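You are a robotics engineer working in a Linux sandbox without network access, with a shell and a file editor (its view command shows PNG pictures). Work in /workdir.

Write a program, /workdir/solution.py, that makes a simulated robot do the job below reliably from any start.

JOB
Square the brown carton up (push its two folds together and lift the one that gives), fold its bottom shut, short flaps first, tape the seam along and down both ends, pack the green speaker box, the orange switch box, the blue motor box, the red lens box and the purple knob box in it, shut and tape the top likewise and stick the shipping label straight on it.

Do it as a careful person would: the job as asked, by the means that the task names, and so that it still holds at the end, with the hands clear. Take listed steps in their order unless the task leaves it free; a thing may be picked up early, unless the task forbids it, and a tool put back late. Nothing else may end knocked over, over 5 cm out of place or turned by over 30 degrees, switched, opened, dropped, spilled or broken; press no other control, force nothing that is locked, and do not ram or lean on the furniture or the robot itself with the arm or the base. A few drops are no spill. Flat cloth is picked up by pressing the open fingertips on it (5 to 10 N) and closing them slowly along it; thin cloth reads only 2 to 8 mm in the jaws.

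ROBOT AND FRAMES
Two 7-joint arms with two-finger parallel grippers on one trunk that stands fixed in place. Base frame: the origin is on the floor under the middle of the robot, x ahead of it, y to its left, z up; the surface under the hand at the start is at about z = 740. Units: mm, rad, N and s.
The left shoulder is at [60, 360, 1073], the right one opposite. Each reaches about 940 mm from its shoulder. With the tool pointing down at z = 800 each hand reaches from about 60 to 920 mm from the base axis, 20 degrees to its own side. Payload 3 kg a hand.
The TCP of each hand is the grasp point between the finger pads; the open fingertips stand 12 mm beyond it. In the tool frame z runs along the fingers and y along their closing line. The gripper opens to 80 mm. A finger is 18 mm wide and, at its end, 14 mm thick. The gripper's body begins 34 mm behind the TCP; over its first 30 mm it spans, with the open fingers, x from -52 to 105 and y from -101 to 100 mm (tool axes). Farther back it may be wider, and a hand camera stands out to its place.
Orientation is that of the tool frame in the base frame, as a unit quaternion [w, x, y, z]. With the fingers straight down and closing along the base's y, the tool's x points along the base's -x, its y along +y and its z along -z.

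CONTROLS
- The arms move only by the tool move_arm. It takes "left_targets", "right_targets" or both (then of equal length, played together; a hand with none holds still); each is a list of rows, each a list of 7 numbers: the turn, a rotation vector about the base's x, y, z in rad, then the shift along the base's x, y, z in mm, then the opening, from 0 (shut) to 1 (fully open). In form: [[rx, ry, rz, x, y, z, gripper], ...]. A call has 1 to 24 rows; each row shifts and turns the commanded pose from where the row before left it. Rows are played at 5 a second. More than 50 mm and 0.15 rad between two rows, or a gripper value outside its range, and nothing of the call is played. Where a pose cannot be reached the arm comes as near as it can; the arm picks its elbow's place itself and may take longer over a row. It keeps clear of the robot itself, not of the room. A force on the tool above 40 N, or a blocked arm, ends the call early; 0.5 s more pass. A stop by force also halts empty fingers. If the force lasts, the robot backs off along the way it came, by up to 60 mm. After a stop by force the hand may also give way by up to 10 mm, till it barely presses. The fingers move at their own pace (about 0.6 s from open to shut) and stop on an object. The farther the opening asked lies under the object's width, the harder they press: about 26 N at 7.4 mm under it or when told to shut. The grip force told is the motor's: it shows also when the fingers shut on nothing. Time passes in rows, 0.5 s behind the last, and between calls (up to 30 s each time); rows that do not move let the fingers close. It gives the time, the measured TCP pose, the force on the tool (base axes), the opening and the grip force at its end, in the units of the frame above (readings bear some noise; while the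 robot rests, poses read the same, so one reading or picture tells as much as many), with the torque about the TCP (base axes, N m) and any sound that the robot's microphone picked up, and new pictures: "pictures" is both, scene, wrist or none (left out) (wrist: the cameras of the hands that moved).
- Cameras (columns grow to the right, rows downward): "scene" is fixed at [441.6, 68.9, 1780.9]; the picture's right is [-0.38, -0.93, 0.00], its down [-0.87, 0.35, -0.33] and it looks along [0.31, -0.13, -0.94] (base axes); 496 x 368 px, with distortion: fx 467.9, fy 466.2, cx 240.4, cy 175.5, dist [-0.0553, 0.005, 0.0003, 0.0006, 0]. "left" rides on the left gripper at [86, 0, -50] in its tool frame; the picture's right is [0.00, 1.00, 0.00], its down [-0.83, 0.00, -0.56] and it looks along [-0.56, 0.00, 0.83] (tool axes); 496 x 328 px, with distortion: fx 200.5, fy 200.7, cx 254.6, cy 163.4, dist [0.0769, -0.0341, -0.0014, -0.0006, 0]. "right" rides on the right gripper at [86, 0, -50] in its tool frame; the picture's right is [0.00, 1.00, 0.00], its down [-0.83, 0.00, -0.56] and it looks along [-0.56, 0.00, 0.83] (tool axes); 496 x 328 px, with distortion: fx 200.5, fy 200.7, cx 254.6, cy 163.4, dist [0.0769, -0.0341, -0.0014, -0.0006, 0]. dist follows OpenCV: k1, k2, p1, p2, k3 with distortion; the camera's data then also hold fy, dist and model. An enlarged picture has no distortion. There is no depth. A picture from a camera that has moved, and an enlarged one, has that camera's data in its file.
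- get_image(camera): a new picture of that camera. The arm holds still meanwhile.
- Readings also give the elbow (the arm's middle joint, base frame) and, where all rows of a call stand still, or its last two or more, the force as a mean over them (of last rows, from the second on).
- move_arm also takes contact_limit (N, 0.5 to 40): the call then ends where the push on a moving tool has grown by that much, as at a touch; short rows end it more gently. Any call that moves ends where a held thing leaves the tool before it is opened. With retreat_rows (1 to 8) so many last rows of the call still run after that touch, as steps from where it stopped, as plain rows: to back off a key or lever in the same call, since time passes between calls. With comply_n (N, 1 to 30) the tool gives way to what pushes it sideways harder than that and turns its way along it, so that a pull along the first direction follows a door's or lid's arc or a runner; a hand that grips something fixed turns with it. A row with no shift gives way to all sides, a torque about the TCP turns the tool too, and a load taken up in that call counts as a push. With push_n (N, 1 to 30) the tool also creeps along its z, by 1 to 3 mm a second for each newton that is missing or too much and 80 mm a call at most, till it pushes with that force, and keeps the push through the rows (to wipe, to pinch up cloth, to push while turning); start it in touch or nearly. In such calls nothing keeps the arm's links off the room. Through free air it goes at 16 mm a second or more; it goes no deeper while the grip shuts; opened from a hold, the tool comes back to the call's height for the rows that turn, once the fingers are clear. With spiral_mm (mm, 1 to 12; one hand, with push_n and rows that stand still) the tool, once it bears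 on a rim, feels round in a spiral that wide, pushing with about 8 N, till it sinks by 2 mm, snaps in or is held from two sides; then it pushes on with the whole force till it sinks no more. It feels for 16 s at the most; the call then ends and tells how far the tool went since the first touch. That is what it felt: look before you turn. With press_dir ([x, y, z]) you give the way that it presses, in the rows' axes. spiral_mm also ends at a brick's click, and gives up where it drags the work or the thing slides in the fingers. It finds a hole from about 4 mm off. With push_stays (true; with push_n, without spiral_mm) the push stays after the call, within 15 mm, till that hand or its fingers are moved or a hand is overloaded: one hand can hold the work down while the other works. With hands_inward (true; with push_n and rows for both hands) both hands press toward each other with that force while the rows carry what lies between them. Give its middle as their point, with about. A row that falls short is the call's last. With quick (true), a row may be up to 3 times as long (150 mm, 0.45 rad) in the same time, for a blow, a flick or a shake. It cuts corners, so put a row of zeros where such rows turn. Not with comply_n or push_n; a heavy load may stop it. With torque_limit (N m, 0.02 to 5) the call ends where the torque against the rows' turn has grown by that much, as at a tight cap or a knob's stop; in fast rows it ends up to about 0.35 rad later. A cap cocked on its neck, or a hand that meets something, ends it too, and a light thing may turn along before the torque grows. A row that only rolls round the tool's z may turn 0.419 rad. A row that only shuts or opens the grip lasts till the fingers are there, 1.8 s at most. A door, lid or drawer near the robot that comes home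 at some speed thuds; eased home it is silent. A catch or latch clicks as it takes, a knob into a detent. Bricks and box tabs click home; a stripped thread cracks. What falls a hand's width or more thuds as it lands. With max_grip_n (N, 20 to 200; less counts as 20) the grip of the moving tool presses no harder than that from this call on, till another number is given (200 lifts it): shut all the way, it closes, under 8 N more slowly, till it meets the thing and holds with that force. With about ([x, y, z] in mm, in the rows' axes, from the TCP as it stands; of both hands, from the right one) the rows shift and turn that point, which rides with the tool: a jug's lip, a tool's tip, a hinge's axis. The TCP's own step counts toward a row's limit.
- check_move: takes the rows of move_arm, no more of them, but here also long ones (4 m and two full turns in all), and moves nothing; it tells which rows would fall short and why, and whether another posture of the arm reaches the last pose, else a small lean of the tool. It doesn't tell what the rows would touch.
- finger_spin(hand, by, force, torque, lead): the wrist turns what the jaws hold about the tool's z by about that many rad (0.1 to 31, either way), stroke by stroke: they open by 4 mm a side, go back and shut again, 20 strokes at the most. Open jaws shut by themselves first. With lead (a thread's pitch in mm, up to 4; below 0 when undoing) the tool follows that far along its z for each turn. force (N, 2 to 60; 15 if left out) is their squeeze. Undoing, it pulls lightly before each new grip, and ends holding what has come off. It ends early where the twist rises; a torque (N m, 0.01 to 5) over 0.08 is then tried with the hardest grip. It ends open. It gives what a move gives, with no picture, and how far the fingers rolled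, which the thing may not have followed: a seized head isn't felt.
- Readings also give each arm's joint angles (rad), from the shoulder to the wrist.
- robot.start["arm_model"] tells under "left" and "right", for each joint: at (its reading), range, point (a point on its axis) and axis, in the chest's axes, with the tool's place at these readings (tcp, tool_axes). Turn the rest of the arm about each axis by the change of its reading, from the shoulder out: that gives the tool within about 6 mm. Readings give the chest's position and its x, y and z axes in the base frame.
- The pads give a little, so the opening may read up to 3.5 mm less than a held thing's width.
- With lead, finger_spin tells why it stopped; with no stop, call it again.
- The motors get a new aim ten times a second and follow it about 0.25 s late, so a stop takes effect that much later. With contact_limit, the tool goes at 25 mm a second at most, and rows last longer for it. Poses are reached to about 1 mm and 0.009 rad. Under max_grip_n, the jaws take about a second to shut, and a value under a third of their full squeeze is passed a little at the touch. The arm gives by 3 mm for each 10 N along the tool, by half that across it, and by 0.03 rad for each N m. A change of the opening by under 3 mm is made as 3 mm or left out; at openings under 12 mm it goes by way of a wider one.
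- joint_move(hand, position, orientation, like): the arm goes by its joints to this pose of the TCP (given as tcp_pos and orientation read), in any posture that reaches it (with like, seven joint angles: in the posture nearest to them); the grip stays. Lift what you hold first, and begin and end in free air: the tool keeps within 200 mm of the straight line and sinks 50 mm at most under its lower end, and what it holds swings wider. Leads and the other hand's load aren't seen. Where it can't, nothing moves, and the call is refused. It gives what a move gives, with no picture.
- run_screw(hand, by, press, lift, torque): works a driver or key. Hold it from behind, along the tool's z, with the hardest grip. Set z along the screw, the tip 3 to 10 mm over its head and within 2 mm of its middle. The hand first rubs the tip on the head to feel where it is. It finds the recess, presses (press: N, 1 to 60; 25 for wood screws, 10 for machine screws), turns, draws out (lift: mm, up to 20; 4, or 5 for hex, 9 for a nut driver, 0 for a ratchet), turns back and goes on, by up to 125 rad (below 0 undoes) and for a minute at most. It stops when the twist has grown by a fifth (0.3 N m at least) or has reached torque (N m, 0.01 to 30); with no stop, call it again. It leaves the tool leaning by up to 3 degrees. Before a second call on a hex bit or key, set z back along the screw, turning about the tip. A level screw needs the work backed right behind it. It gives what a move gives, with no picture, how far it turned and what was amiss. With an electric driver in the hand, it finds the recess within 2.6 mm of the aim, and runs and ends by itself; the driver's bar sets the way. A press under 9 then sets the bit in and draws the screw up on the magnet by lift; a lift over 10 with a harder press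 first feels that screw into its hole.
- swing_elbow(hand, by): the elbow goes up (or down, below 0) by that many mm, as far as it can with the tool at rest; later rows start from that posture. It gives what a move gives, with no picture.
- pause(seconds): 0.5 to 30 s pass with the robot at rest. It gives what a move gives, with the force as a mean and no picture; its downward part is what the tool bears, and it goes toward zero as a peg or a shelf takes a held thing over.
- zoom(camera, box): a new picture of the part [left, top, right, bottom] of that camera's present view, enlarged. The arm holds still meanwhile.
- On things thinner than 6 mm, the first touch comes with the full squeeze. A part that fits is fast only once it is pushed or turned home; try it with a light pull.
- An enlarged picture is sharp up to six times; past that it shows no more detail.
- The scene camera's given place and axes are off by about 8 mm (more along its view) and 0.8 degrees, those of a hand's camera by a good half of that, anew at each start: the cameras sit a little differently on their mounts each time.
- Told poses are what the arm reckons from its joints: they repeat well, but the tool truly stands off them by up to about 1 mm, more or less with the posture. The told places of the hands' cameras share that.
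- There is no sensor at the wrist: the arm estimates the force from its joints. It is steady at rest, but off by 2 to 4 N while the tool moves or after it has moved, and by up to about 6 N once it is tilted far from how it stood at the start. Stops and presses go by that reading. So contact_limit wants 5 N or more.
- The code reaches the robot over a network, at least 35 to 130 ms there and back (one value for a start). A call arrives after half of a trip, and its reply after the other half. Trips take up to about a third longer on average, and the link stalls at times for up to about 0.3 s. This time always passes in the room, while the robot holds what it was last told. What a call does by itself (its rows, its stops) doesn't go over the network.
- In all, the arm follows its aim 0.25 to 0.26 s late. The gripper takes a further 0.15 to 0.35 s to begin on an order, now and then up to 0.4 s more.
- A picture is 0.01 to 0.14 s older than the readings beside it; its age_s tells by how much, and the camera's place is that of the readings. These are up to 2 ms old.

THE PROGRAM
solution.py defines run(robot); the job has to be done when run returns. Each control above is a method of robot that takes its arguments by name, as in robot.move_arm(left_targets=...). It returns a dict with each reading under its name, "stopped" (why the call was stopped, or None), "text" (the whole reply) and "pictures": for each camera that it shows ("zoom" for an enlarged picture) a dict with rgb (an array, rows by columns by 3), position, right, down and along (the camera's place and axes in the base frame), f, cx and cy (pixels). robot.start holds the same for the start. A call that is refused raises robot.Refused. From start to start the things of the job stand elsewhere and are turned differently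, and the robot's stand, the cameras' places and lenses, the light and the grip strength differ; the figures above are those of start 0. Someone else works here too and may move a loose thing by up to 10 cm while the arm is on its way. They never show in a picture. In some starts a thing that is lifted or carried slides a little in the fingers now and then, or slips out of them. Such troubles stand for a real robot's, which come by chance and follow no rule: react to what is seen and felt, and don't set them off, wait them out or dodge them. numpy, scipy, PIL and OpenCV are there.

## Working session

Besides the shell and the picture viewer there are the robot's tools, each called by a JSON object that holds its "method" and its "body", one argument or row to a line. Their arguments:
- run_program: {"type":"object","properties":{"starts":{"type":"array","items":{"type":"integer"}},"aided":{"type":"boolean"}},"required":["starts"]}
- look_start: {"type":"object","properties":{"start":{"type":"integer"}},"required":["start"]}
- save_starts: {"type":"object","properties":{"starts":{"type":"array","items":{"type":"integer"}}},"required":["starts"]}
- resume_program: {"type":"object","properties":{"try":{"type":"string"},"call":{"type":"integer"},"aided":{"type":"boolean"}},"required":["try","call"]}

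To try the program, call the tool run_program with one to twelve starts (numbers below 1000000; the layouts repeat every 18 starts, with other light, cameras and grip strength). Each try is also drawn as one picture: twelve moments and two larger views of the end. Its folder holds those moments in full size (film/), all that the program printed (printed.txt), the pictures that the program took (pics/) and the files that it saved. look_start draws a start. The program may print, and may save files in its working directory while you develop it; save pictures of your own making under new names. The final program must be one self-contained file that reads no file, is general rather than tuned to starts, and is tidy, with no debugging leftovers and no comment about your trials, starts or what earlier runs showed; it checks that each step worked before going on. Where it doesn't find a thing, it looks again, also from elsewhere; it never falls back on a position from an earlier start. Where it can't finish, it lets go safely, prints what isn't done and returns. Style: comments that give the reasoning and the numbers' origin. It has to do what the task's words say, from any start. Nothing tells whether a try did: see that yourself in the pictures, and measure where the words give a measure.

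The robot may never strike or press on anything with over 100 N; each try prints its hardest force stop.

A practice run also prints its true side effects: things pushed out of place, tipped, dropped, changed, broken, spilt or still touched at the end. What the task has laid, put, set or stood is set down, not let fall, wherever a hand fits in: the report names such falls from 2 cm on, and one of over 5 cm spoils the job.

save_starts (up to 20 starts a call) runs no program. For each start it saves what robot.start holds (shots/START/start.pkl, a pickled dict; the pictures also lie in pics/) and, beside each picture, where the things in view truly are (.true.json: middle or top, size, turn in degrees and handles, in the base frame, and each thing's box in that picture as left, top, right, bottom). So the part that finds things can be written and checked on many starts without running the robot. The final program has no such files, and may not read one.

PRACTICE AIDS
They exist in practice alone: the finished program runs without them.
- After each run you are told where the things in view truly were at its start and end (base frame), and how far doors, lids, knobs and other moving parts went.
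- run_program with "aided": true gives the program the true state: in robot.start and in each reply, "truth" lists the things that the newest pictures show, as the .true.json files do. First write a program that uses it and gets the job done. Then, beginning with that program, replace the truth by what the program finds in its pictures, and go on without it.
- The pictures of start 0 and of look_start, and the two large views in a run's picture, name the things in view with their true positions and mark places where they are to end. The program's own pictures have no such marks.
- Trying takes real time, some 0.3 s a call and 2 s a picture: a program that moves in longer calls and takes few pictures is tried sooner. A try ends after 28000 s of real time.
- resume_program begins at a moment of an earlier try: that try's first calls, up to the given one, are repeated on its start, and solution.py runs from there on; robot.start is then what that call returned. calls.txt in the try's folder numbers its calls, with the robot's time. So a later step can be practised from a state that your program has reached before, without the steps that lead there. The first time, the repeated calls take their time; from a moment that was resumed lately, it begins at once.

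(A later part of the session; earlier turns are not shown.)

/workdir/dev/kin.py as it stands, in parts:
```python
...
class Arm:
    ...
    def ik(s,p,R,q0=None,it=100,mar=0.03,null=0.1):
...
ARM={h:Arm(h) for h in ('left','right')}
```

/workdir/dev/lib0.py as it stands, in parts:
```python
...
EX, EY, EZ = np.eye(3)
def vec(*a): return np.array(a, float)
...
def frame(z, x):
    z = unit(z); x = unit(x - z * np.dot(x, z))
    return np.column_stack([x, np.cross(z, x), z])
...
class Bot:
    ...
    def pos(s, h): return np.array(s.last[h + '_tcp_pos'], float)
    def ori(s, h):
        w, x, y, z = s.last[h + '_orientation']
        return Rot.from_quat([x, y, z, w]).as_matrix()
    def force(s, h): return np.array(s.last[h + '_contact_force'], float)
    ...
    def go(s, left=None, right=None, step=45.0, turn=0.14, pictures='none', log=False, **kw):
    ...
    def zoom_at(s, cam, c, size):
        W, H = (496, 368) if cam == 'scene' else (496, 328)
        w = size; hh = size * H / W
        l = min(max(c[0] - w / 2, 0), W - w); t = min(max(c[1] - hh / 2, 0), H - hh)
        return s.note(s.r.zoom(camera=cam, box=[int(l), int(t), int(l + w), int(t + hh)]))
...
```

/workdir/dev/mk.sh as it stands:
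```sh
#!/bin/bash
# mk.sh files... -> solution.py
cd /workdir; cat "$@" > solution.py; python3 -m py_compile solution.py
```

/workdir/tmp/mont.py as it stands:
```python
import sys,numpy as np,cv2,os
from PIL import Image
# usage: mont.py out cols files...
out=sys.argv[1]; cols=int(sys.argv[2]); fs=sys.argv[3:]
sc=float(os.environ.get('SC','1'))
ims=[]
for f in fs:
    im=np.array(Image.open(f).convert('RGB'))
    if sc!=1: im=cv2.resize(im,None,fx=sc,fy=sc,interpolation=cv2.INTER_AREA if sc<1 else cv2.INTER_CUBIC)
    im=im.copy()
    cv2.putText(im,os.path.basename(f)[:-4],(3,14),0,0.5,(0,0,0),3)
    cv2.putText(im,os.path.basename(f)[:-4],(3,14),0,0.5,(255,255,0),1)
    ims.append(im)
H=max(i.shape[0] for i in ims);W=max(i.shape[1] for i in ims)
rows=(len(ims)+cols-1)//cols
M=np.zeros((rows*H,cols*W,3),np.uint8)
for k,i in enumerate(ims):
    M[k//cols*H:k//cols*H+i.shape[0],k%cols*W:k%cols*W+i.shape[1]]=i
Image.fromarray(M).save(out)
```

```bash
cd /workdir; ls runs/014_start7/pics | grep zoom; cat runs/014_start7/pics/*zoom.json | sed 's/}/}\n/g'; SC=1.5 python3 tmp/mont.py tmp/m.png 2 runs/014_start7/pics/*zoom.png
```

```text
016_zoom.json
016_zoom.png
018_zoom.json
018_zoom.png
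022_zoom.json
022_zoom.png
024_zoom.json
024_zoom.png
{"position": [560.8, -99.9, 1201.1], "right": [-1.0, 0.0025, 0.0021], "down": [0.0025, 1.0, -0.0036], "along": [-0.0021, -0.0036, -1.0], "f": 413.8, "cx": 248.9, "cy": 163.6, "age_s": 0.026}
{"position": [596.2, 16.0, 1070.6], "right": [-1.0, 0.0028, 0.0026], "down": [0.0028, 1.0, -0.0033], "along": [-0.0026, -0.0032, -1.0], "f": 893.9, "cx": 250.4, "cy": 165.9, "age_s": 0.025}
{"position": [670.5, 65.4, 1026.1], "right": [-0.5685, -0.6203, 0.5404], "down": [-0.6215, 0.7543, 0.2119], "along": [-0.5391, -0.2154, -0.8142], "f": 893.9, "cx": 250.4, "cy": 165.9, "age_s": 0.014}
{"position": [667.1, 67.0, 1028.8], "right": [-0.5404, -0.6446, 0.5409], "down": [-0.6542, 0.7261, 0.2117], "along": [-0.5292, -0.2394, -0.8141], "f": 893.9, "cx": 250.4, "cy": 165.9, "age_s": 0.016}
```

View /workdir/tmp/m.png

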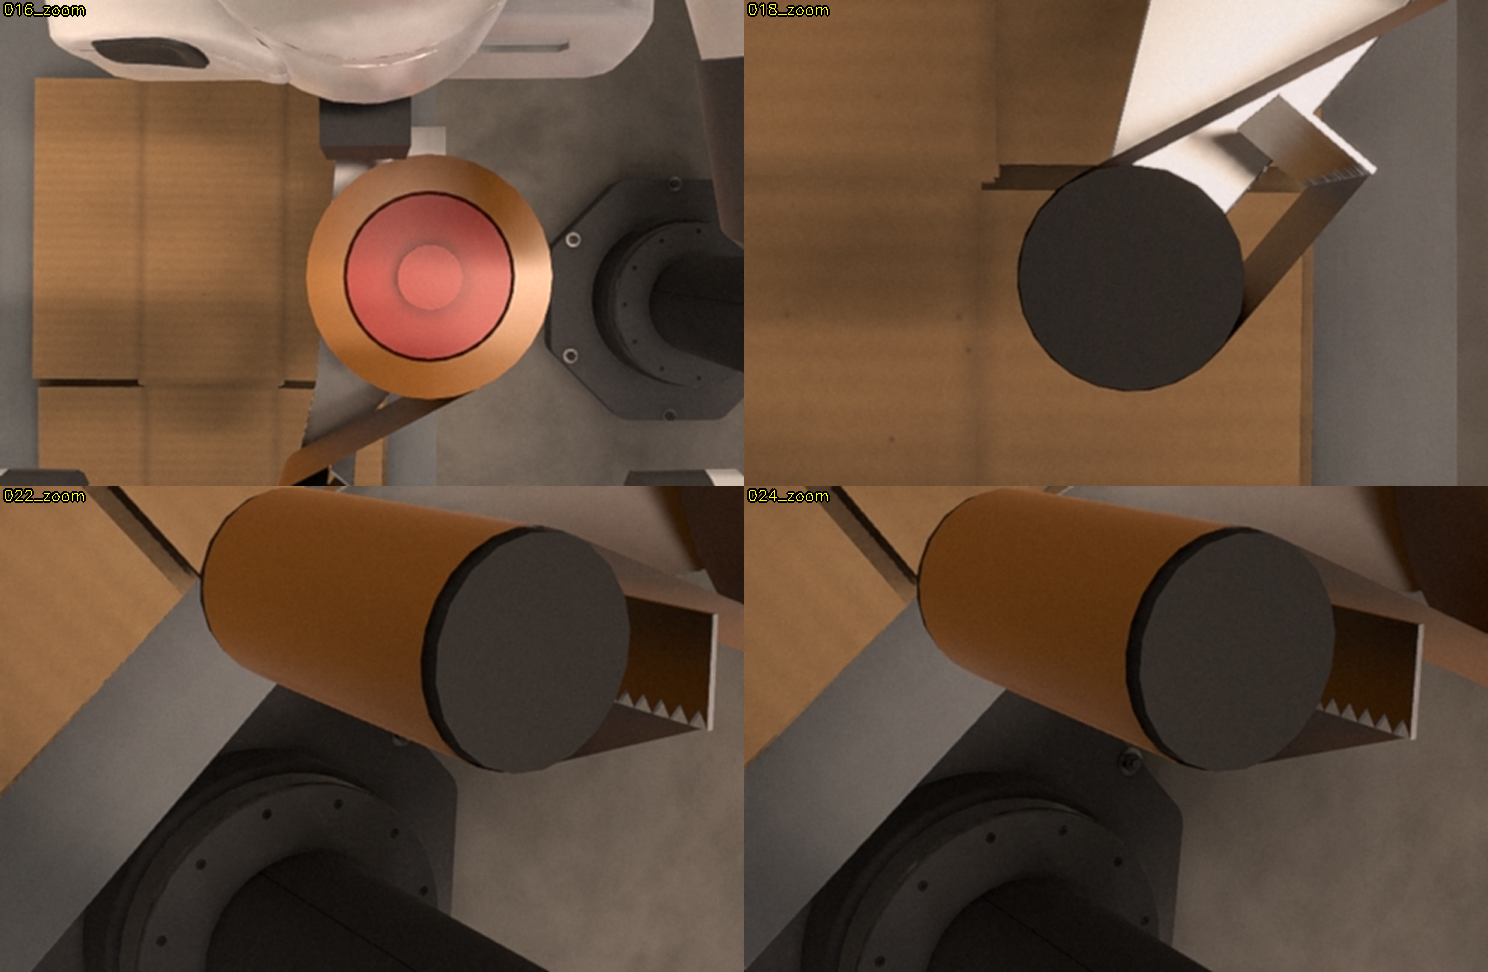

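```bash
cd /workdir; cat >> dev/lib0.py <<'E'
ROLLER=vec(-208,-35,0)
def gun_pose(c,t,psi):
    n=-EZ; r=np.radians(psi)
    s=n*np.cos(r)+t*np.sin(r); a=n*np.sin(r)-t*np.cos(r)
    R=np.column_stack([-a,-s,np.cross(a,s)])
    return c-R@ROLLER,R
def extra(r):
    return [l for l in r['text'].split('\n') if not l.startswith(('t:','left_','right_','chest','pictures'))]
E
cat > dev/e7.py <<'E'
def run(robot):
    b=Bot(robot)
    t=-EX
    def s(tag):
        print(tag,'roller',b.pos('right')+b.ori('right')@ROLLER,b.force('right'),b.last['right_torque'],b.last['right_grip_width'],b.last['stopped'],extra(b.last))
    b.go(right=[gun_pose(vec(770,-150,820),t,45)],left=[(vec(600,60,850),frame(-EZ,EY),0.0)],turn=0.12,step=30); s('over')
    b.go(left=[(vec(600,60,764),None)],right=[gun_pose(vec(770,-150,775),t,45)]); s('near'); 
    b.go(left=[(vec(600,60,756),None)]); print(b.force('left'))
    r=b.go(right=[gun_pose(vec(770,-150,750),t,45)],contact_limit=6); s('touch')
    z=(b.pos('right')+b.ori('right')@ROLLER)[2]-4
    for x in (770,750,720,690):
        b.go(right=[gun_pose(vec(x,-150,z),t,45)],step=10); s(x)
    b.zoom_at('scene',(345,175),110)
    b.go(right=[gun_pose(vec(680,-150,z+30),t,45)],step=10); s('lift')
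    b.zoom_at('scene',(345,175),110)
    for psi in (70,95,120):
        b.go(right=[gun_pose(vec(680,-150,z+30),t,p) for p in np.linspace(psi-20,psi,5)],step=30); s(psi)
    b.zoom_at('scene',(345,175),110)
    print(b.truth.keys())
E
dev/mk.sh dev/lib0.py dev/e7.py
```

```text
(no output)
```

{"method": "resume_program", "body": {
  "try": "013_start7",
  "call": 7,
  "aided": true
}}

```text
start 7: the program ran to its end; ended at 33 s after 15 calls; force stops 0; side effects: wj carton left bottom is still touched; wj tape gun is still touched; picture: runs/015_start7/film.png
truly, at the start (base frame, mm): brown carton middle [672.0, 37.0, 742.0], turned -91.0 degrees; green speaker box middle [613.0, 223.0, 757.0], turned -65.0 degrees; brown carton inside top [628.0, 37.0, 818.0], turned -91.0 degrees; orange switch box middle [602.0, 334.0, 757.0], turned -34.0 degrees; blue motor box middle [733.0, 201.0, 757.0], turned -168.0 degrees; red lens box middle [712.0, 387.0, 757.0], turned 113.0 degrees; purple knob box middle [868.0, 366.0, 757.0], turned 147.0 degrees; shipping label middle [894.0, -304.0, 815.0], turned -87.0 degrees; brown carton back bottom flap middle [582.0, -112.0, 751.0], turned to 0.0 degrees (shut 90.0, open 0.0); brown carton right bottom flap middle [586.0, -148.0, 744.0], turned to -0.0 degrees (shut 90.0, open 0.0); brown carton front bottom flap middle [583.0, 37.0, 742.0], turned to 0.0 degrees (shut 90.0, open 0.0); brown carton left bottom flap middle [588.0, 73.0, 748.0], turned to 0.0 degrees (shut 90.0, open 0.0); brown carton back wall middle [671.0, -113.0, 751.0], turned to 178.0 degrees (shut 90.0, open 0.0); brown carton left wall middle [673.0, 72.0, 748.0], turned to 2.0 degrees (shut 90.0, open 0.0)
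truly, at the end (base frame, mm): brown carton middle [672.0, 37.0, 742.0], turned -91.0 degrees; green speaker box middle [613.0, 223.0, 757.0], turned -65.0 degrees; brown carton inside top [628.0, 37.0, 818.0], turned -91.0 degrees; orange switch box middle [602.0, 334.0, 757.0], turned -34.0 degrees; blue motor box middle [733.0, 201.0, 757.0], turned -168.0 degrees; red lens box middle [712.0, 387.0, 757.0], turned 113.0 degrees; purple knob box middle [868.0, 366.0, 757.0], turned 147.0 degrees; shipping label middle [894.0, -304.0, 815.0], turned -87.0 degrees; brown carton left bottom flap middle [588.0, 72.0, 748.0], turned to 0.4 degrees (shut 90.0, open 0.0); brown carton front bottom flap middle [584.0, 37.0, 742.0], turned to 0.0 degrees (shut 90.0, open 0.0); brown carton left wall middle [673.0, 72.0, 748.0], turned to 2.0 degrees (shut 90.0, open 0.0); red tape gun middle [797.0, -150.0, 885.0], turned 180.0 degrees; brown carton left top flap middle [758.0, 71.0, 748.0], turned to 0.0 degrees (shut 90.0, open 0.0); brown carton front top flap middle [761.0, 36.0, 742.0], turned to 0.0 degrees (shut 90.0, open 0.0); brown carton back bottom flap middle [582.0, -112.0, 751.0], turned to 0.0 degrees (shut 90.0, open 0.0); brown carton back wall middle [671.0, -113.0, 751.0], turned to 178.0 degrees (shut 90.0, open 0.0)
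truly, parts that move: brown carton back bottom flap turns from 90 (shut) to 0 (open) degrees: 0 at the start, 0 to 0 on the way, 0 at the end; brown carton right bottom flap turns from 90 (shut) to 0 (open) degrees: -0 at the start, -0 to -0 on the way, -0 at the end; brown carton front bottom flap turns from 90 (shut) to 0 (open) degrees: 0 at the start, 0 to 0 on the way, 0 at the end; brown carton left bottom flap turns from 90 (shut) to 0 (open) degrees: 0 at the start, 0 to 0.4 on the way, 0.4 at the end; brown carton back wall turns from 90 (shut) to 0 (open) degrees: 178 at the start, 178 to 178 on the way, 178 at the end; brown carton left wall turns from 90 (shut) to 0 (open) degrees: 2 at the start, 2 to 2 on the way, 2 at the end; brown carton back top flap turns from 90 (shut) to 0 (open) degrees: 0 at the start, 0 to 0 on the way, 0 at the end; brown carton right top flap turns from 90 (shut) to 0 (open) degrees: -0 at the start, -0 to -0 on the way, -0 at the end
's z of: [3.142, -3.665]", "right joints allow a turn about the tool's z of: [2.094, -3.491]"]
near roller [ 771.9 -150.7  776.9] [ 0.5 -2.1 -2.3] [-0.22, 0.48, 0.38] 22.0 None ["left joints allow a turn about the tool's z of: [3.142, -3.665]", "right joints allow a turn about the tool's z of: [2.094, -3.316]"]
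[-5.   3.2 14. ]
touch roller [ 772.4 -150.6  761.6] [-0.5  0.1  0.4] [-0.5, 0.24, 0.26] 22.0 stopped in row 1 (right hand): the force on the tool changed by as much as was asked; the commanded pose now lies on the row's line, as far along as the tool got ["right joints allow a turn about the tool's z of: [2.269, -3.316]", "stopped in row 1 (right hand): the force on the tool changed by as much as was asked; the commanded pose now lies on the row's line, as far along as the tool got"]
770 roller [ 772.8 -149.9  760.7] [ 0.6 -0.8  5.3] [-0.43, -0.37, 0.32] 22.0 None ["right joints allow a turn about the tool's z of: [2.094, -3.316]"]
750 roller [ 752.8 -150.3  760.8] [-0.4 -1.9  3.6] [-0.24, -0.32, 0.16] 22.0 None ["right joints allow a turn about the tool's z of: [2.269, -3.316]"]
720 roller [ 723.3 -151.1  760.9] [ 0.7 -0.6  5.7] [-0.36, -0.38, 0.25] 22.0 None ["right joints allow a turn about the tool's z of: [2.269, -3.316]"]
690 roller [ 692.7 -149.9  760.7] [-0.1  0.   3.7] [-0.16, -0.4, 0.22] 22.0 None ["right joints allow a turn about the tool's z of: [2.269, -3.316]"]
lift roller [ 678.  -150.3  785.8] [-1.4 -0.8 -1.4] [-0.35, 0.45, 0.12] 22.0 None ["right joints allow a turn about the tool's z of: [2.269, -3.316]"]
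70 roller [ 679.8 -150.8  787.4] [-3.1 -0.8 -2.6] [-0.26, 0.35, 0.01] 22.0 None ["right joints allow a turn about the tool's z of: [1.571, -3.84]"]
95 roller [ 681.3 -149.5  786.8] [-3.2 -0.8 -0.8] [-0.45, 0.34, 0.02] 22.0 None ["right joints allow a turn about the tool's z of: [1.047, -4.538]"]
120 roller [ 680.  -149.6  786.6] [-0.3  1.1 -0.5] [-0.5, 0.15, 0.24] 22.0 None ["right joints allow a turn about the tool's z of: [0.524, -5.061]"]
dict_keys(['brown carton', 'green speaker box', 'brown carton inside', 'orange switch box', 'blue motor box', 'red lens box', 'purple knob box', 'shipping label', 'red tape gun', 'label feeder', 'brown carton left bottom flap', 'brown carton right top flap', 'brown carton right wall', 'brown carton front bottom flap', 'brown carton left wall', 'brown carton back top flap', 'brown carton left top flap', 'brown carton front top flap', 'brown carton back bottom flap', 'brown carton back wall'])
```

```bash
cd /workdir; python3 tmp/mont.py tmp/m.png 3 runs/015_start7/pics/*zoom.png
```

```text
(no output)
```

View /workdir/tmp/m.png

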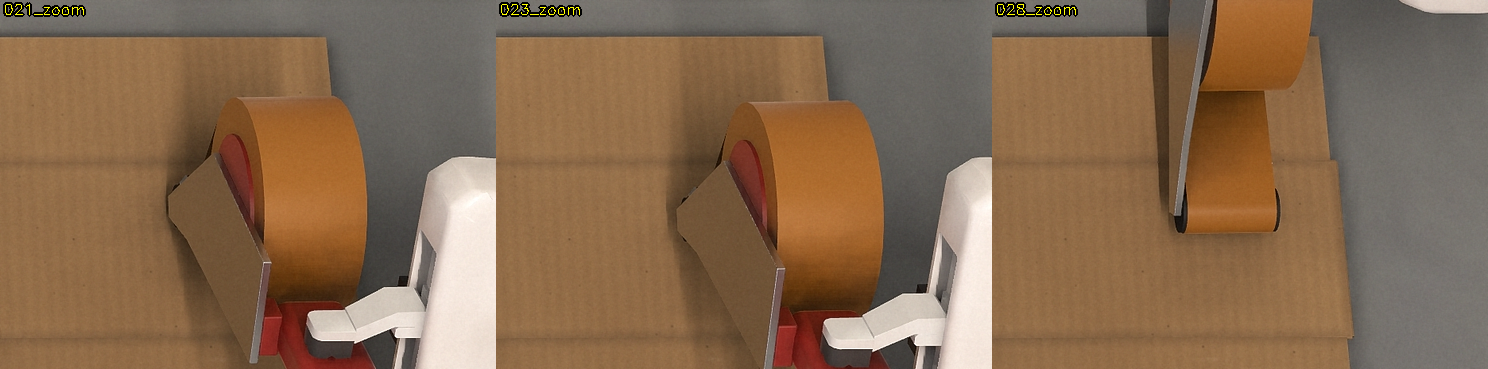

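```bash
cd /workdir
cat > tmp/top.py <<'E'
import pickle,sys,numpy as np,cv2
from PIL import Image
def proj(pic,P):
    d=P-pic['position']; z=d@pic['along']; x=d@pic['right']/z; y=d@pic['down']/z
    k=pic.get('dist',np.zeros(5)); r2=x*x+y*y; s=1+k[0]*r2+k[1]*r2*r2
    xd=x*s+2*k[2]*x*y+k[3]*(r2+2*x*x); yd=y*s+k[2]*(r2+2*y*y)+2*k[3]*x*y
    bad=(z<=0)|(r2>2.6)
    return np.where(bad,-1,pic['f']*xd+pic['cx']),np.where(bad,-1,pic.get('fy',pic['f'])*yd+pic['cy'])
ims=[]
for s in range(18):
    d=pickle.load(open(f'shots/{s}/start.pkl','rb')); pic=d['pictures']['scene']
    X,Y=np.meshgrid(np.arange(1150,400,-3.),np.arange(650,-800,-3.),indexing='ij')
    u,v=proj(pic,np.stack([X,Y,0*X+740],-1))
    im=cv2.remap(pic['rgb'],u.astype('f4'),v.astype('f4'),cv2.INTER_LINEAR)
    for x in (500,700,900): cv2.line(im,(0,int((1150-x)/3)),(500,int((1150-x)/3)),(255,255,0),1)
    for y in (300,0,-300): cv2.line(im,(int((650-y)/3),0),(int((650-y)/3),300),(255,255,0),1)
    cv2.putText(im,str(s),(5,25),0,0.9,(255,0,0),2); ims.append(im)
Image.fromarray(np.vstack([np.hstack(ims[i*3:i*3+3]) for i in range(6)])).save('tmp/m.png')
E
python3 tmp/top.py
```

```text
(no output)
```

View /workdir/tmp/m.png

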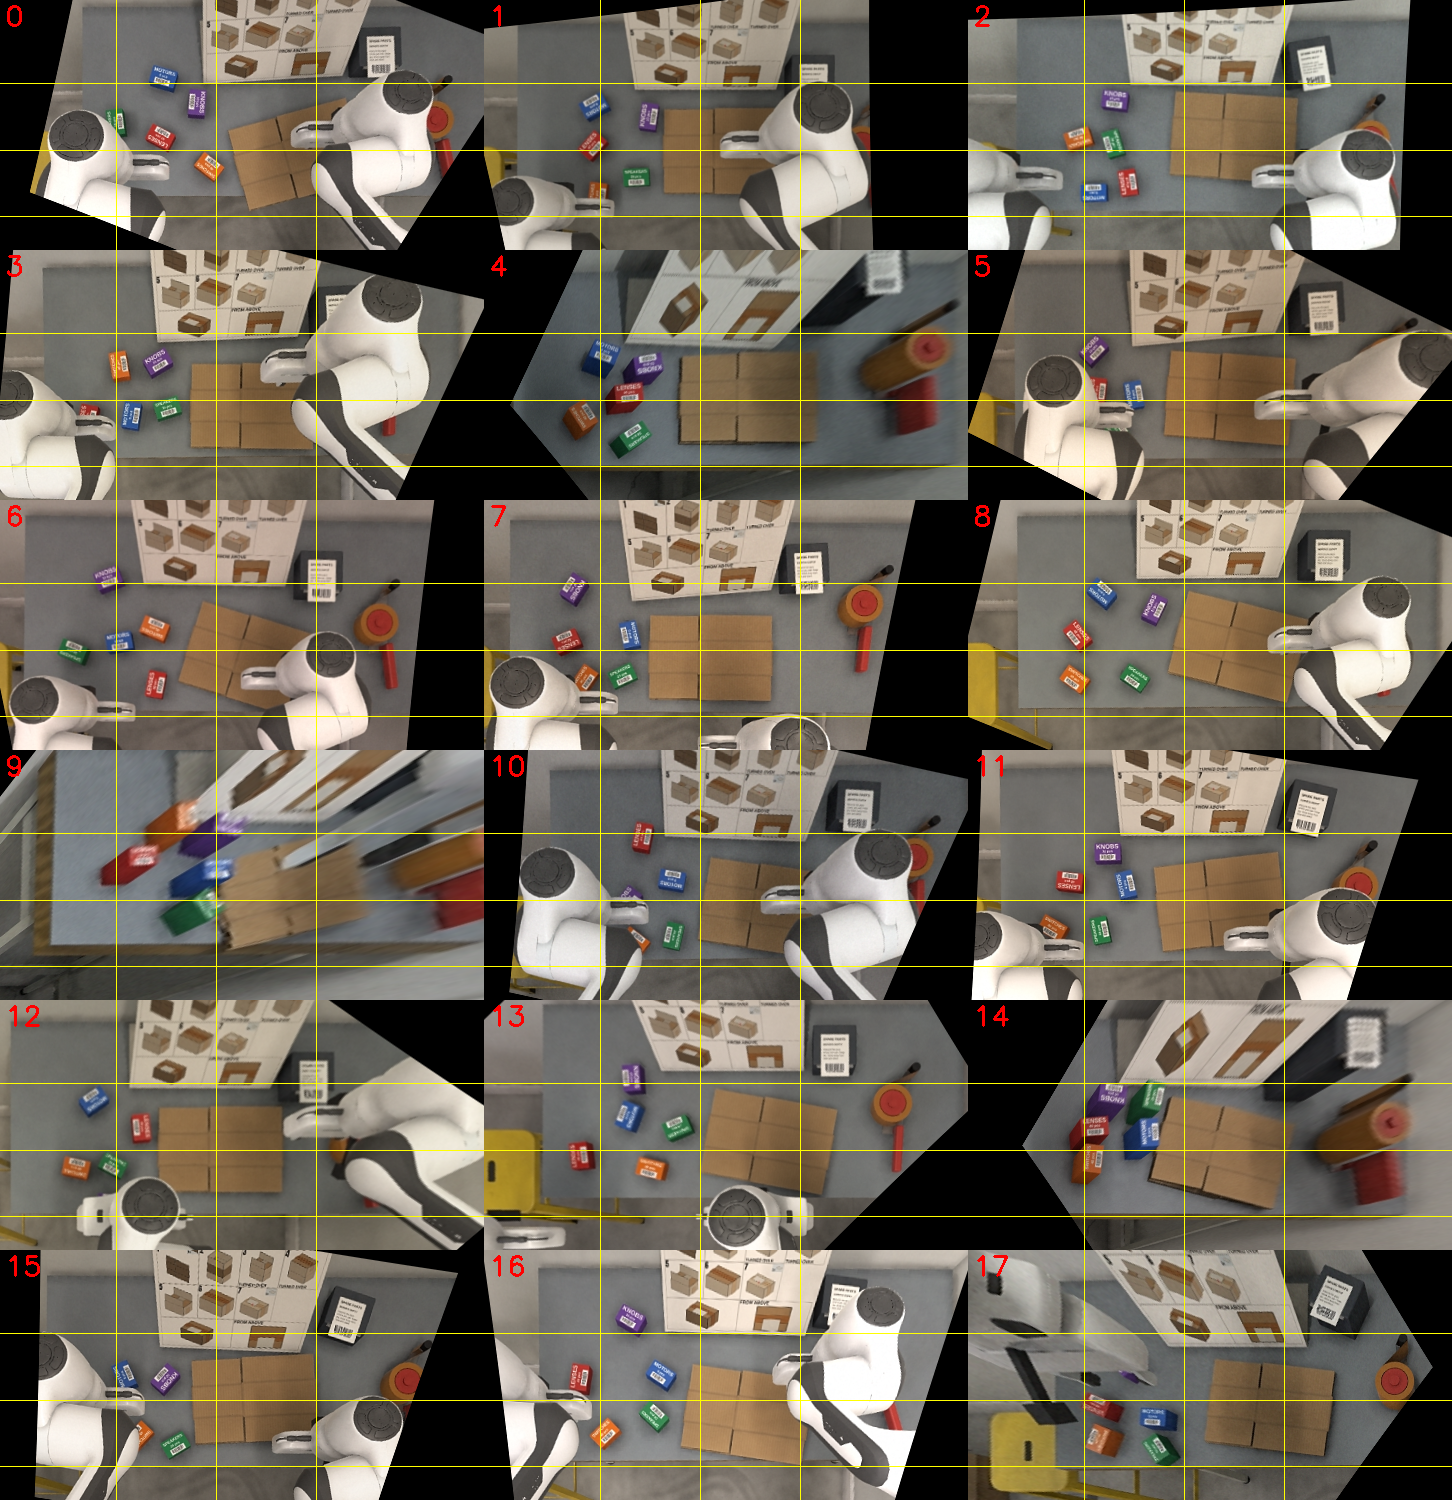

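```bash
cd /workdir; ls; ls dev runs; cat dev/lib0.py; cat dev/mk.sh
```

```text
__pycache__
dev
pics
runs
shots
solution.py
start0
tmp
dev:
e1.py
e2.py
e3.py
e4.py
e5.py
e6.py
e7.py
kin.py
lib0.py
mk.sh

runs:
002_start1
003_start7
004_start7
005_start7
006_start7
007_start1
008_start1
009_start1
010_start1
011_start12
012_start12
013_start7
014_start7
015_start7
import json
import numpy as np
import cv2
from scipy.spatial.transform import Rotation as Rot

np.set_printoptions(precision=1, suppress=True, linewidth=200)
EX, EY, EZ = np.eye(3)
def vec(*a): return np.array(a, float)
def unit(v): return np.asarray(v, float) / np.linalg.norm(v)
def rot(axis, deg): return Rot.from_rotvec(unit(axis) * np.radians(deg)).as_matrix()
def frame(z, x):
    z = unit(z); x = unit(x - z * np.dot(x, z))
    return np.column_stack([x, np.cross(z, x), z])
DOWN = frame(-EZ, -EX)

class Bot:
    def __init__(s, robot):
        s.r = robot; s.last = robot.start; s.grip = {}
        s.truth = {}
        s.note(robot.start)
        for h in ('left', 'right'):
            s.grip[h] = min(1.0, s.last[h + '_grip_width'] / 80)
            if s.last[h + '_finger_force'] > 5: s.grip[h] = 0.0
        s.cmd = {}
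        s.sync()
    def sync(s, hands=('left', 'right')):
        for h in hands: s.cmd[h] = (s.pos(h), s.ori(h))
    def note(s, r):
        if 'left_tcp_pos' in r: s.last = r
        for t in r.get('truth') or []: s.truth[t['name']] = t
        return r
    def pos(s, h): return np.array(s.last[h + '_tcp_pos'], float)
    def ori(s, h):
        w, x, y, z = s.last[h + '_orientation']
        return Rot.from_quat([x, y, z, w]).as_matrix()
    def force(s, h): return np.array(s.last[h + '_contact_force'], float)
    def rows(s, h, way, n=None, step=45.0, turn=0.14):
        p, R = s.cmd[h]; out = []
        for w in way:
            q = p if w[0] is None else np.asarray(w[0], float)
            Q = R if w[1] is None else w[1]
            g = w[2] if len(w) > 2 and w[2] is not None else s.grip[h]
            rv = Rot.from_matrix(Q @ R.T).as_rotvec()
            k = max(1, int(np.ceil(max(np.linalg.norm(q - p) / step, np.linalg.norm(rv) / turn))))
            out += [list(rv / k) + list((q - p) / k) + [g]] * k
            p, R = q, Q; s.grip[h] = g
        s.cmd[h] = (p, R)
        return out
    def go(s, left=None, right=None, step=45.0, turn=0.14, pictures='none', log=False, **kw):
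        R = {h: s.rows(h, w, step=step, turn=turn) for h, w in (('left', left), ('right', right)) if w}
        n = max(len(v) for v in R.values())
        for h in R: R[h] += [[0.0] * 6 + [R[h][-1][6]]] * (n - len(R[h]))
        for i in range(0, n, 24):
            a = {h + '_targets': [[float(x) for x in r] for r in v[i:i + 24]] for h, v in R.items()}
            r = s.note(s.r.move_arm(pictures=pictures if i + 24 >= n else 'none', **a, **kw))
            if r['stopped']:
                s.sync(R); break
        if log:
            for h in R: print(' ', h, s.pos(h), 'F', s.force(h), 'w', r[h + '_grip_width'], r[h + '_finger_force'], 'stop:', r['stopped'])
        return r
    def zoom_at(s, cam, c, size):
        W, H = (496, 368) if cam == 'scene' else (496, 328)
        w = size; hh = size * H / W
        l = min(max(c[0] - w / 2, 0), W - w); t = min(max(c[1] - hh / 2, 0), H - hh)
        return s.note(s.r.zoom(camera=cam, box=[int(l), int(t), int(l + w), int(t + hh)]))
CAM_P = vec(86, 0, -50)
CAM_ALONG = unit([-0.5625, 0, 0.827])
def look_pose(target, direction, dist, up):
    """tool pose whose camera looks along direction at target from dist; up = rough direction of tool x"""
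    a = unit(direction); u = unit(up - a * np.dot(up, a))
    # camera axes in tool: along, cu
    cu = unit([0.827, 0, 0.5625])
    R = np.column_stack([a, u, np.cross(a, u)]) @ np.column_stack([CAM_ALONG, cu, np.cross(CAM_ALONG, cu)]).T
    c = np.asarray(target, float) - a * dist
    return c - R @ CAM_P, R
def angles(b):
    out=[]
    for n,t in b.truth.items():
        if 'now' in t: out.append(''.join(w[0] for w in n.replace('brown carton ','').replace('back','Back').split())+'=%d'%t['now'])
    c=b.truth.get('brown carton')
    return ' '.join(sorted(out))+' | %s yaw %s tilt %s'%(c['centre'],c['yaw'],c['tilt'])

def st(b,tag='',r=None):
    print(tag,'R',b.pos('right'),b.force('right'),'L',b.pos('left'),b.force('left'),angles(b),(b.last['stopped'] or '')[:60])
ROLLER=vec(-208,-35,0)
def gun_pose(c,t,psi):
    n=-EZ; r=np.radians(psi)
    s=n*np.cos(r)+t*np.sin(r); a=n*np.sin(r)-t*np.cos(r)
    R=np.column_stack([-a,-s,np.cross(a,s)])
    return c-R@ROLLER,R
def extra(r):
    return [l for l in r['text'].split('\n') if not l.startswith(('t:','left_','right_','chest','pictures'))]
#!/bin/bash
# mk.sh files... -> solution.py
cd /workdir; cat "$@" > solution.py; python3 -m py_compile solution.py
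```

```bash
cd /workdir; cat dev/e3.py; cat dev/kin.py; cat dev/e7.py
```

```text
def run(robot):
    b=Bot(robot)
    t=b.truth['brown carton']; c=vec(*t['centre'][:2],740); u=rot(EZ,t['yaw'])@EX; w=np.cross(EZ,u)
    def show(tag):
        T=b.truth
        print(tag,b.force('right'),b.force('left'),[T[k]['now'] for k in T if 'left wall' in k],T['brown carton']['centre'],T['brown carton']['yaw'],T['brown carton']['tilt'],b.last['stopped'])
    R0=frame(-EZ,-w)
    L=lambda a,z: c+u*a+EZ*z
    RL=rot(w,-2)@R0
    KL=vec(0,-14,12); KR=vec(0,14,12)
    RR=rot(w,10)@R0
    b.go(left=[(L(-130,100),RL,0.0)],right=[(L(290,100),RR,0.0)])
    b.go(left=[(L(-116,7)-RL@KL,RL),(L(-111,1.8)-RL@KL,RL)],right=[(L(266,14)-RR@KR,RR),(L(261,9.5)-RR@KR,RR)],pictures='scene')
    def C(th,F):
        r=np.radians(th); p=vec(110+150*np.cos(r),3.5+150*np.sin(r)); d=unit(p-vec(-110,3.5))
        p=p-d*F*0.5+vec(0,1)
        return L(*p),L(-110+F*0.5*d[0],1.8)
    def arc(ths,F,RR,RL,KL,pic='none'):
        l=[];r=[]
        for th in ths:
            a,bb=C(th,F); r.append((a-RR@KR,RR)); l.append((bb-RL@KL,RL))
        b.go(left=l,right=r,pictures=pic); show('%d'%ths[-1])
    arc([2,2],14,RR,RL,KL); arc([3,4,6,8,11,14,17,20,24],18,RR,RL,KL);arc([24,24],12,RR,RL,KL)
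    # swing the left hand round, camera inward, rolling on its corner
    a,bb=C(24,12); way=[]
    for k in range(1,13):
        R=rot(EZ,90*k/12)@R0
        way.append((bb+w*9-R@vec(9,-14,12),R))
    b.go(left=way); show('turned'); print(b.ori('left')[:,0]@u)
    RL0=b.cmd['left'][1]
    def pose(th,F):
        be=np.interp(th,[24,60,100,130,150],[0,45,70,88,90]); s=np.interp(th,[24,50,85,150],[0,0,60,75])
        R=rot(w,-be)@RL0; r=np.radians(th); e=u*np.cos(r)+EZ*np.sin(r); n=-u*np.sin(r)+EZ*np.cos(r)
        A=L(-110,3.5); P=A+e*s+n*3.5; Cc=L(110,3.5)+e*150
        d=unit(Cc-P)
        tip=P+d*F*0.5
        # leading corner of the fingertip
        p=tip-R@vec(7,0,11)+w*23
        low=(p+R@vec(-9,0,12))[2]
        if low<741.5: p[2]+=741.5-low
        return (p,R),(Cc-d*F*0.5+EZ-RR@KR,RR)
    def arc2(ths,F,pic='none'):
        W=[pose(t,F) for t in ths]
        b.go(left=[x[0] for x in W],right=[x[1] for x in W],pictures=pic); show('%d'%ths[-1])
    arc2([27,30,34,38,42,46,50],9)
    arc2([54,58,62,66,70],8,'scene')
    arc2([74,78,82,86,90],8,'scene')
    b.note(robot.pause(seconds=2)); show('pause')
    for th in (85,80,75,70,65,60):
        arc2([th,th],3)
import pickle, numpy as np
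from scipy.spatial.transform import Rotation as Rot
from scipy.optimize import least_squares
AM=pickle.load(open('/workdir/shots/0/start.pkl','rb'))['arm_model']
CH=np.array([0,0,1073.])
def rodr(a,t):
    K=np.array([[0,-a[2],a[1]],[a[2],0,-a[0]],[-a[1],a[0],0]])
    return np.eye(3)+np.sin(t)*K+(1-np.cos(t))*K@K
class Arm:
    def __init__(s,h):
        m=AM[h]; s.at=np.array(m['at']); s.rng=np.array(m['range']); s.P=np.array(m['point'])+CH
        s.A=np.array(m['axis']); s.A/=np.linalg.norm(s.A,axis=1)[:,None]
        s.tcp=np.array(m['tcp'])+CH; s.R=Rot.from_matrix(np.array(m['tool_axes']).T).as_matrix()
    def fk(s,q,full=False):
        R=np.eye(3); t=np.zeros(3); P=[];A=[]
        for i in range(7):
            P.append(R@s.P[i]+t); A.append(R@s.A[i])
            Q=rodr(s.A[i],q[i]-s.at[i]); t=t+R@(s.P[i]-Q@s.P[i]); R=R@Q
        if full: return R@s.tcp+t,R@s.R,np.array(P),np.array(A)
        return R@s.tcp+t,R@s.R
    def ik(s,p,R,q0=None,it=100,mar=0.03,null=0.1):
        q=(s.at if q0 is None else q0).copy(); mid=s.rng.mean(1); half=(s.rng[:,1]-s.rng[:,0])/2
        for k in range(it):
            a,B,P,A=s.fk(q,True)
            e=np.r_[(p-a)/300,Rot.from_matrix(R@B.T).as_rotvec()]
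            if np.linalg.norm(e)<1e-4 and k>10: break
            J=np.vstack([np.cross(A,a-P).T/300,A.T])
            Ji=J.T@np.linalg.inv(J@J.T+1e-3*np.eye(6))
            u=(q-mid)/half
            dq=Ji@e+(np.eye(7)-np.linalg.pinv(J)@J)@(-null*u**5*(k<it*0.7))
            n=np.abs(dq).max()
            if n>0.3: dq*=0.3/n
            q=np.clip(q+dq,s.rng[:,0]+mar,s.rng[:,1]-mar)
        a,B=s.fk(q)
        return q,np.linalg.norm(p-a),np.linalg.norm(Rot.from_matrix(R@B.T).as_rotvec())
    def margin(s,q): return np.minimum(q-s.rng[:,0],s.rng[:,1]-q)
    def best(s,p,R,n=20,seed=0):
        rs=np.random.RandomState(seed); out=[]
        for k in range(n):
            q0=s.at if k==0 else s.rng[:,0]+rs.rand(7)*(s.rng[:,1]-s.rng[:,0])
            q,e,r=s.ik(p,R,q0)
            if e<2 and r<0.02: out.append((s.margin(q).min(),q))
        return sorted(out,key=lambda x:-x[0])
ARM={h:Arm(h) for h in ('left','right')}
def run(robot):
    b=Bot(robot)
    t=-EX
    def s(tag):
        print(tag,'roller',b.pos('right')+b.ori('right')@ROLLER,b.force('right'),b.last['right_torque'],b.last['right_grip_width'],b.last['stopped'],extra(b.last))
    b.go(right=[gun_pose(vec(770,-150,820),t,45)],left=[(vec(600,60,850),frame(-EZ,EY),0.0)],turn=0.12,step=30); s('over')
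    b.go(left=[(vec(600,60,764),None)],right=[gun_pose(vec(770,-150,775),t,45)]); s('near'); 
    b.go(left=[(vec(600,60,756),None)]); print(b.force('left'))
    r=b.go(right=[gun_pose(vec(770,-150,750),t,45)],contact_limit=6); s('touch')
    z=(b.pos('right')+b.ori('right')@ROLLER)[2]-4
    for x in (770,750,720,690):
        b.go(right=[gun_pose(vec(x,-150,z),t,45)],step=10); s(x)
    b.zoom_at('scene',(345,175),110)
    b.go(right=[gun_pose(vec(680,-150,z+30),t,45)],step=10); s('lift')
    b.zoom_at('scene',(345,175),110)
    for psi in (70,95,120):
        b.go(right=[gun_pose(vec(680,-150,z+30),t,p) for p in np.linspace(psi-20,psi,5)],step=30); s(psi)
    b.zoom_at('scene',(345,175),110)
    print(b.truth.keys())
```

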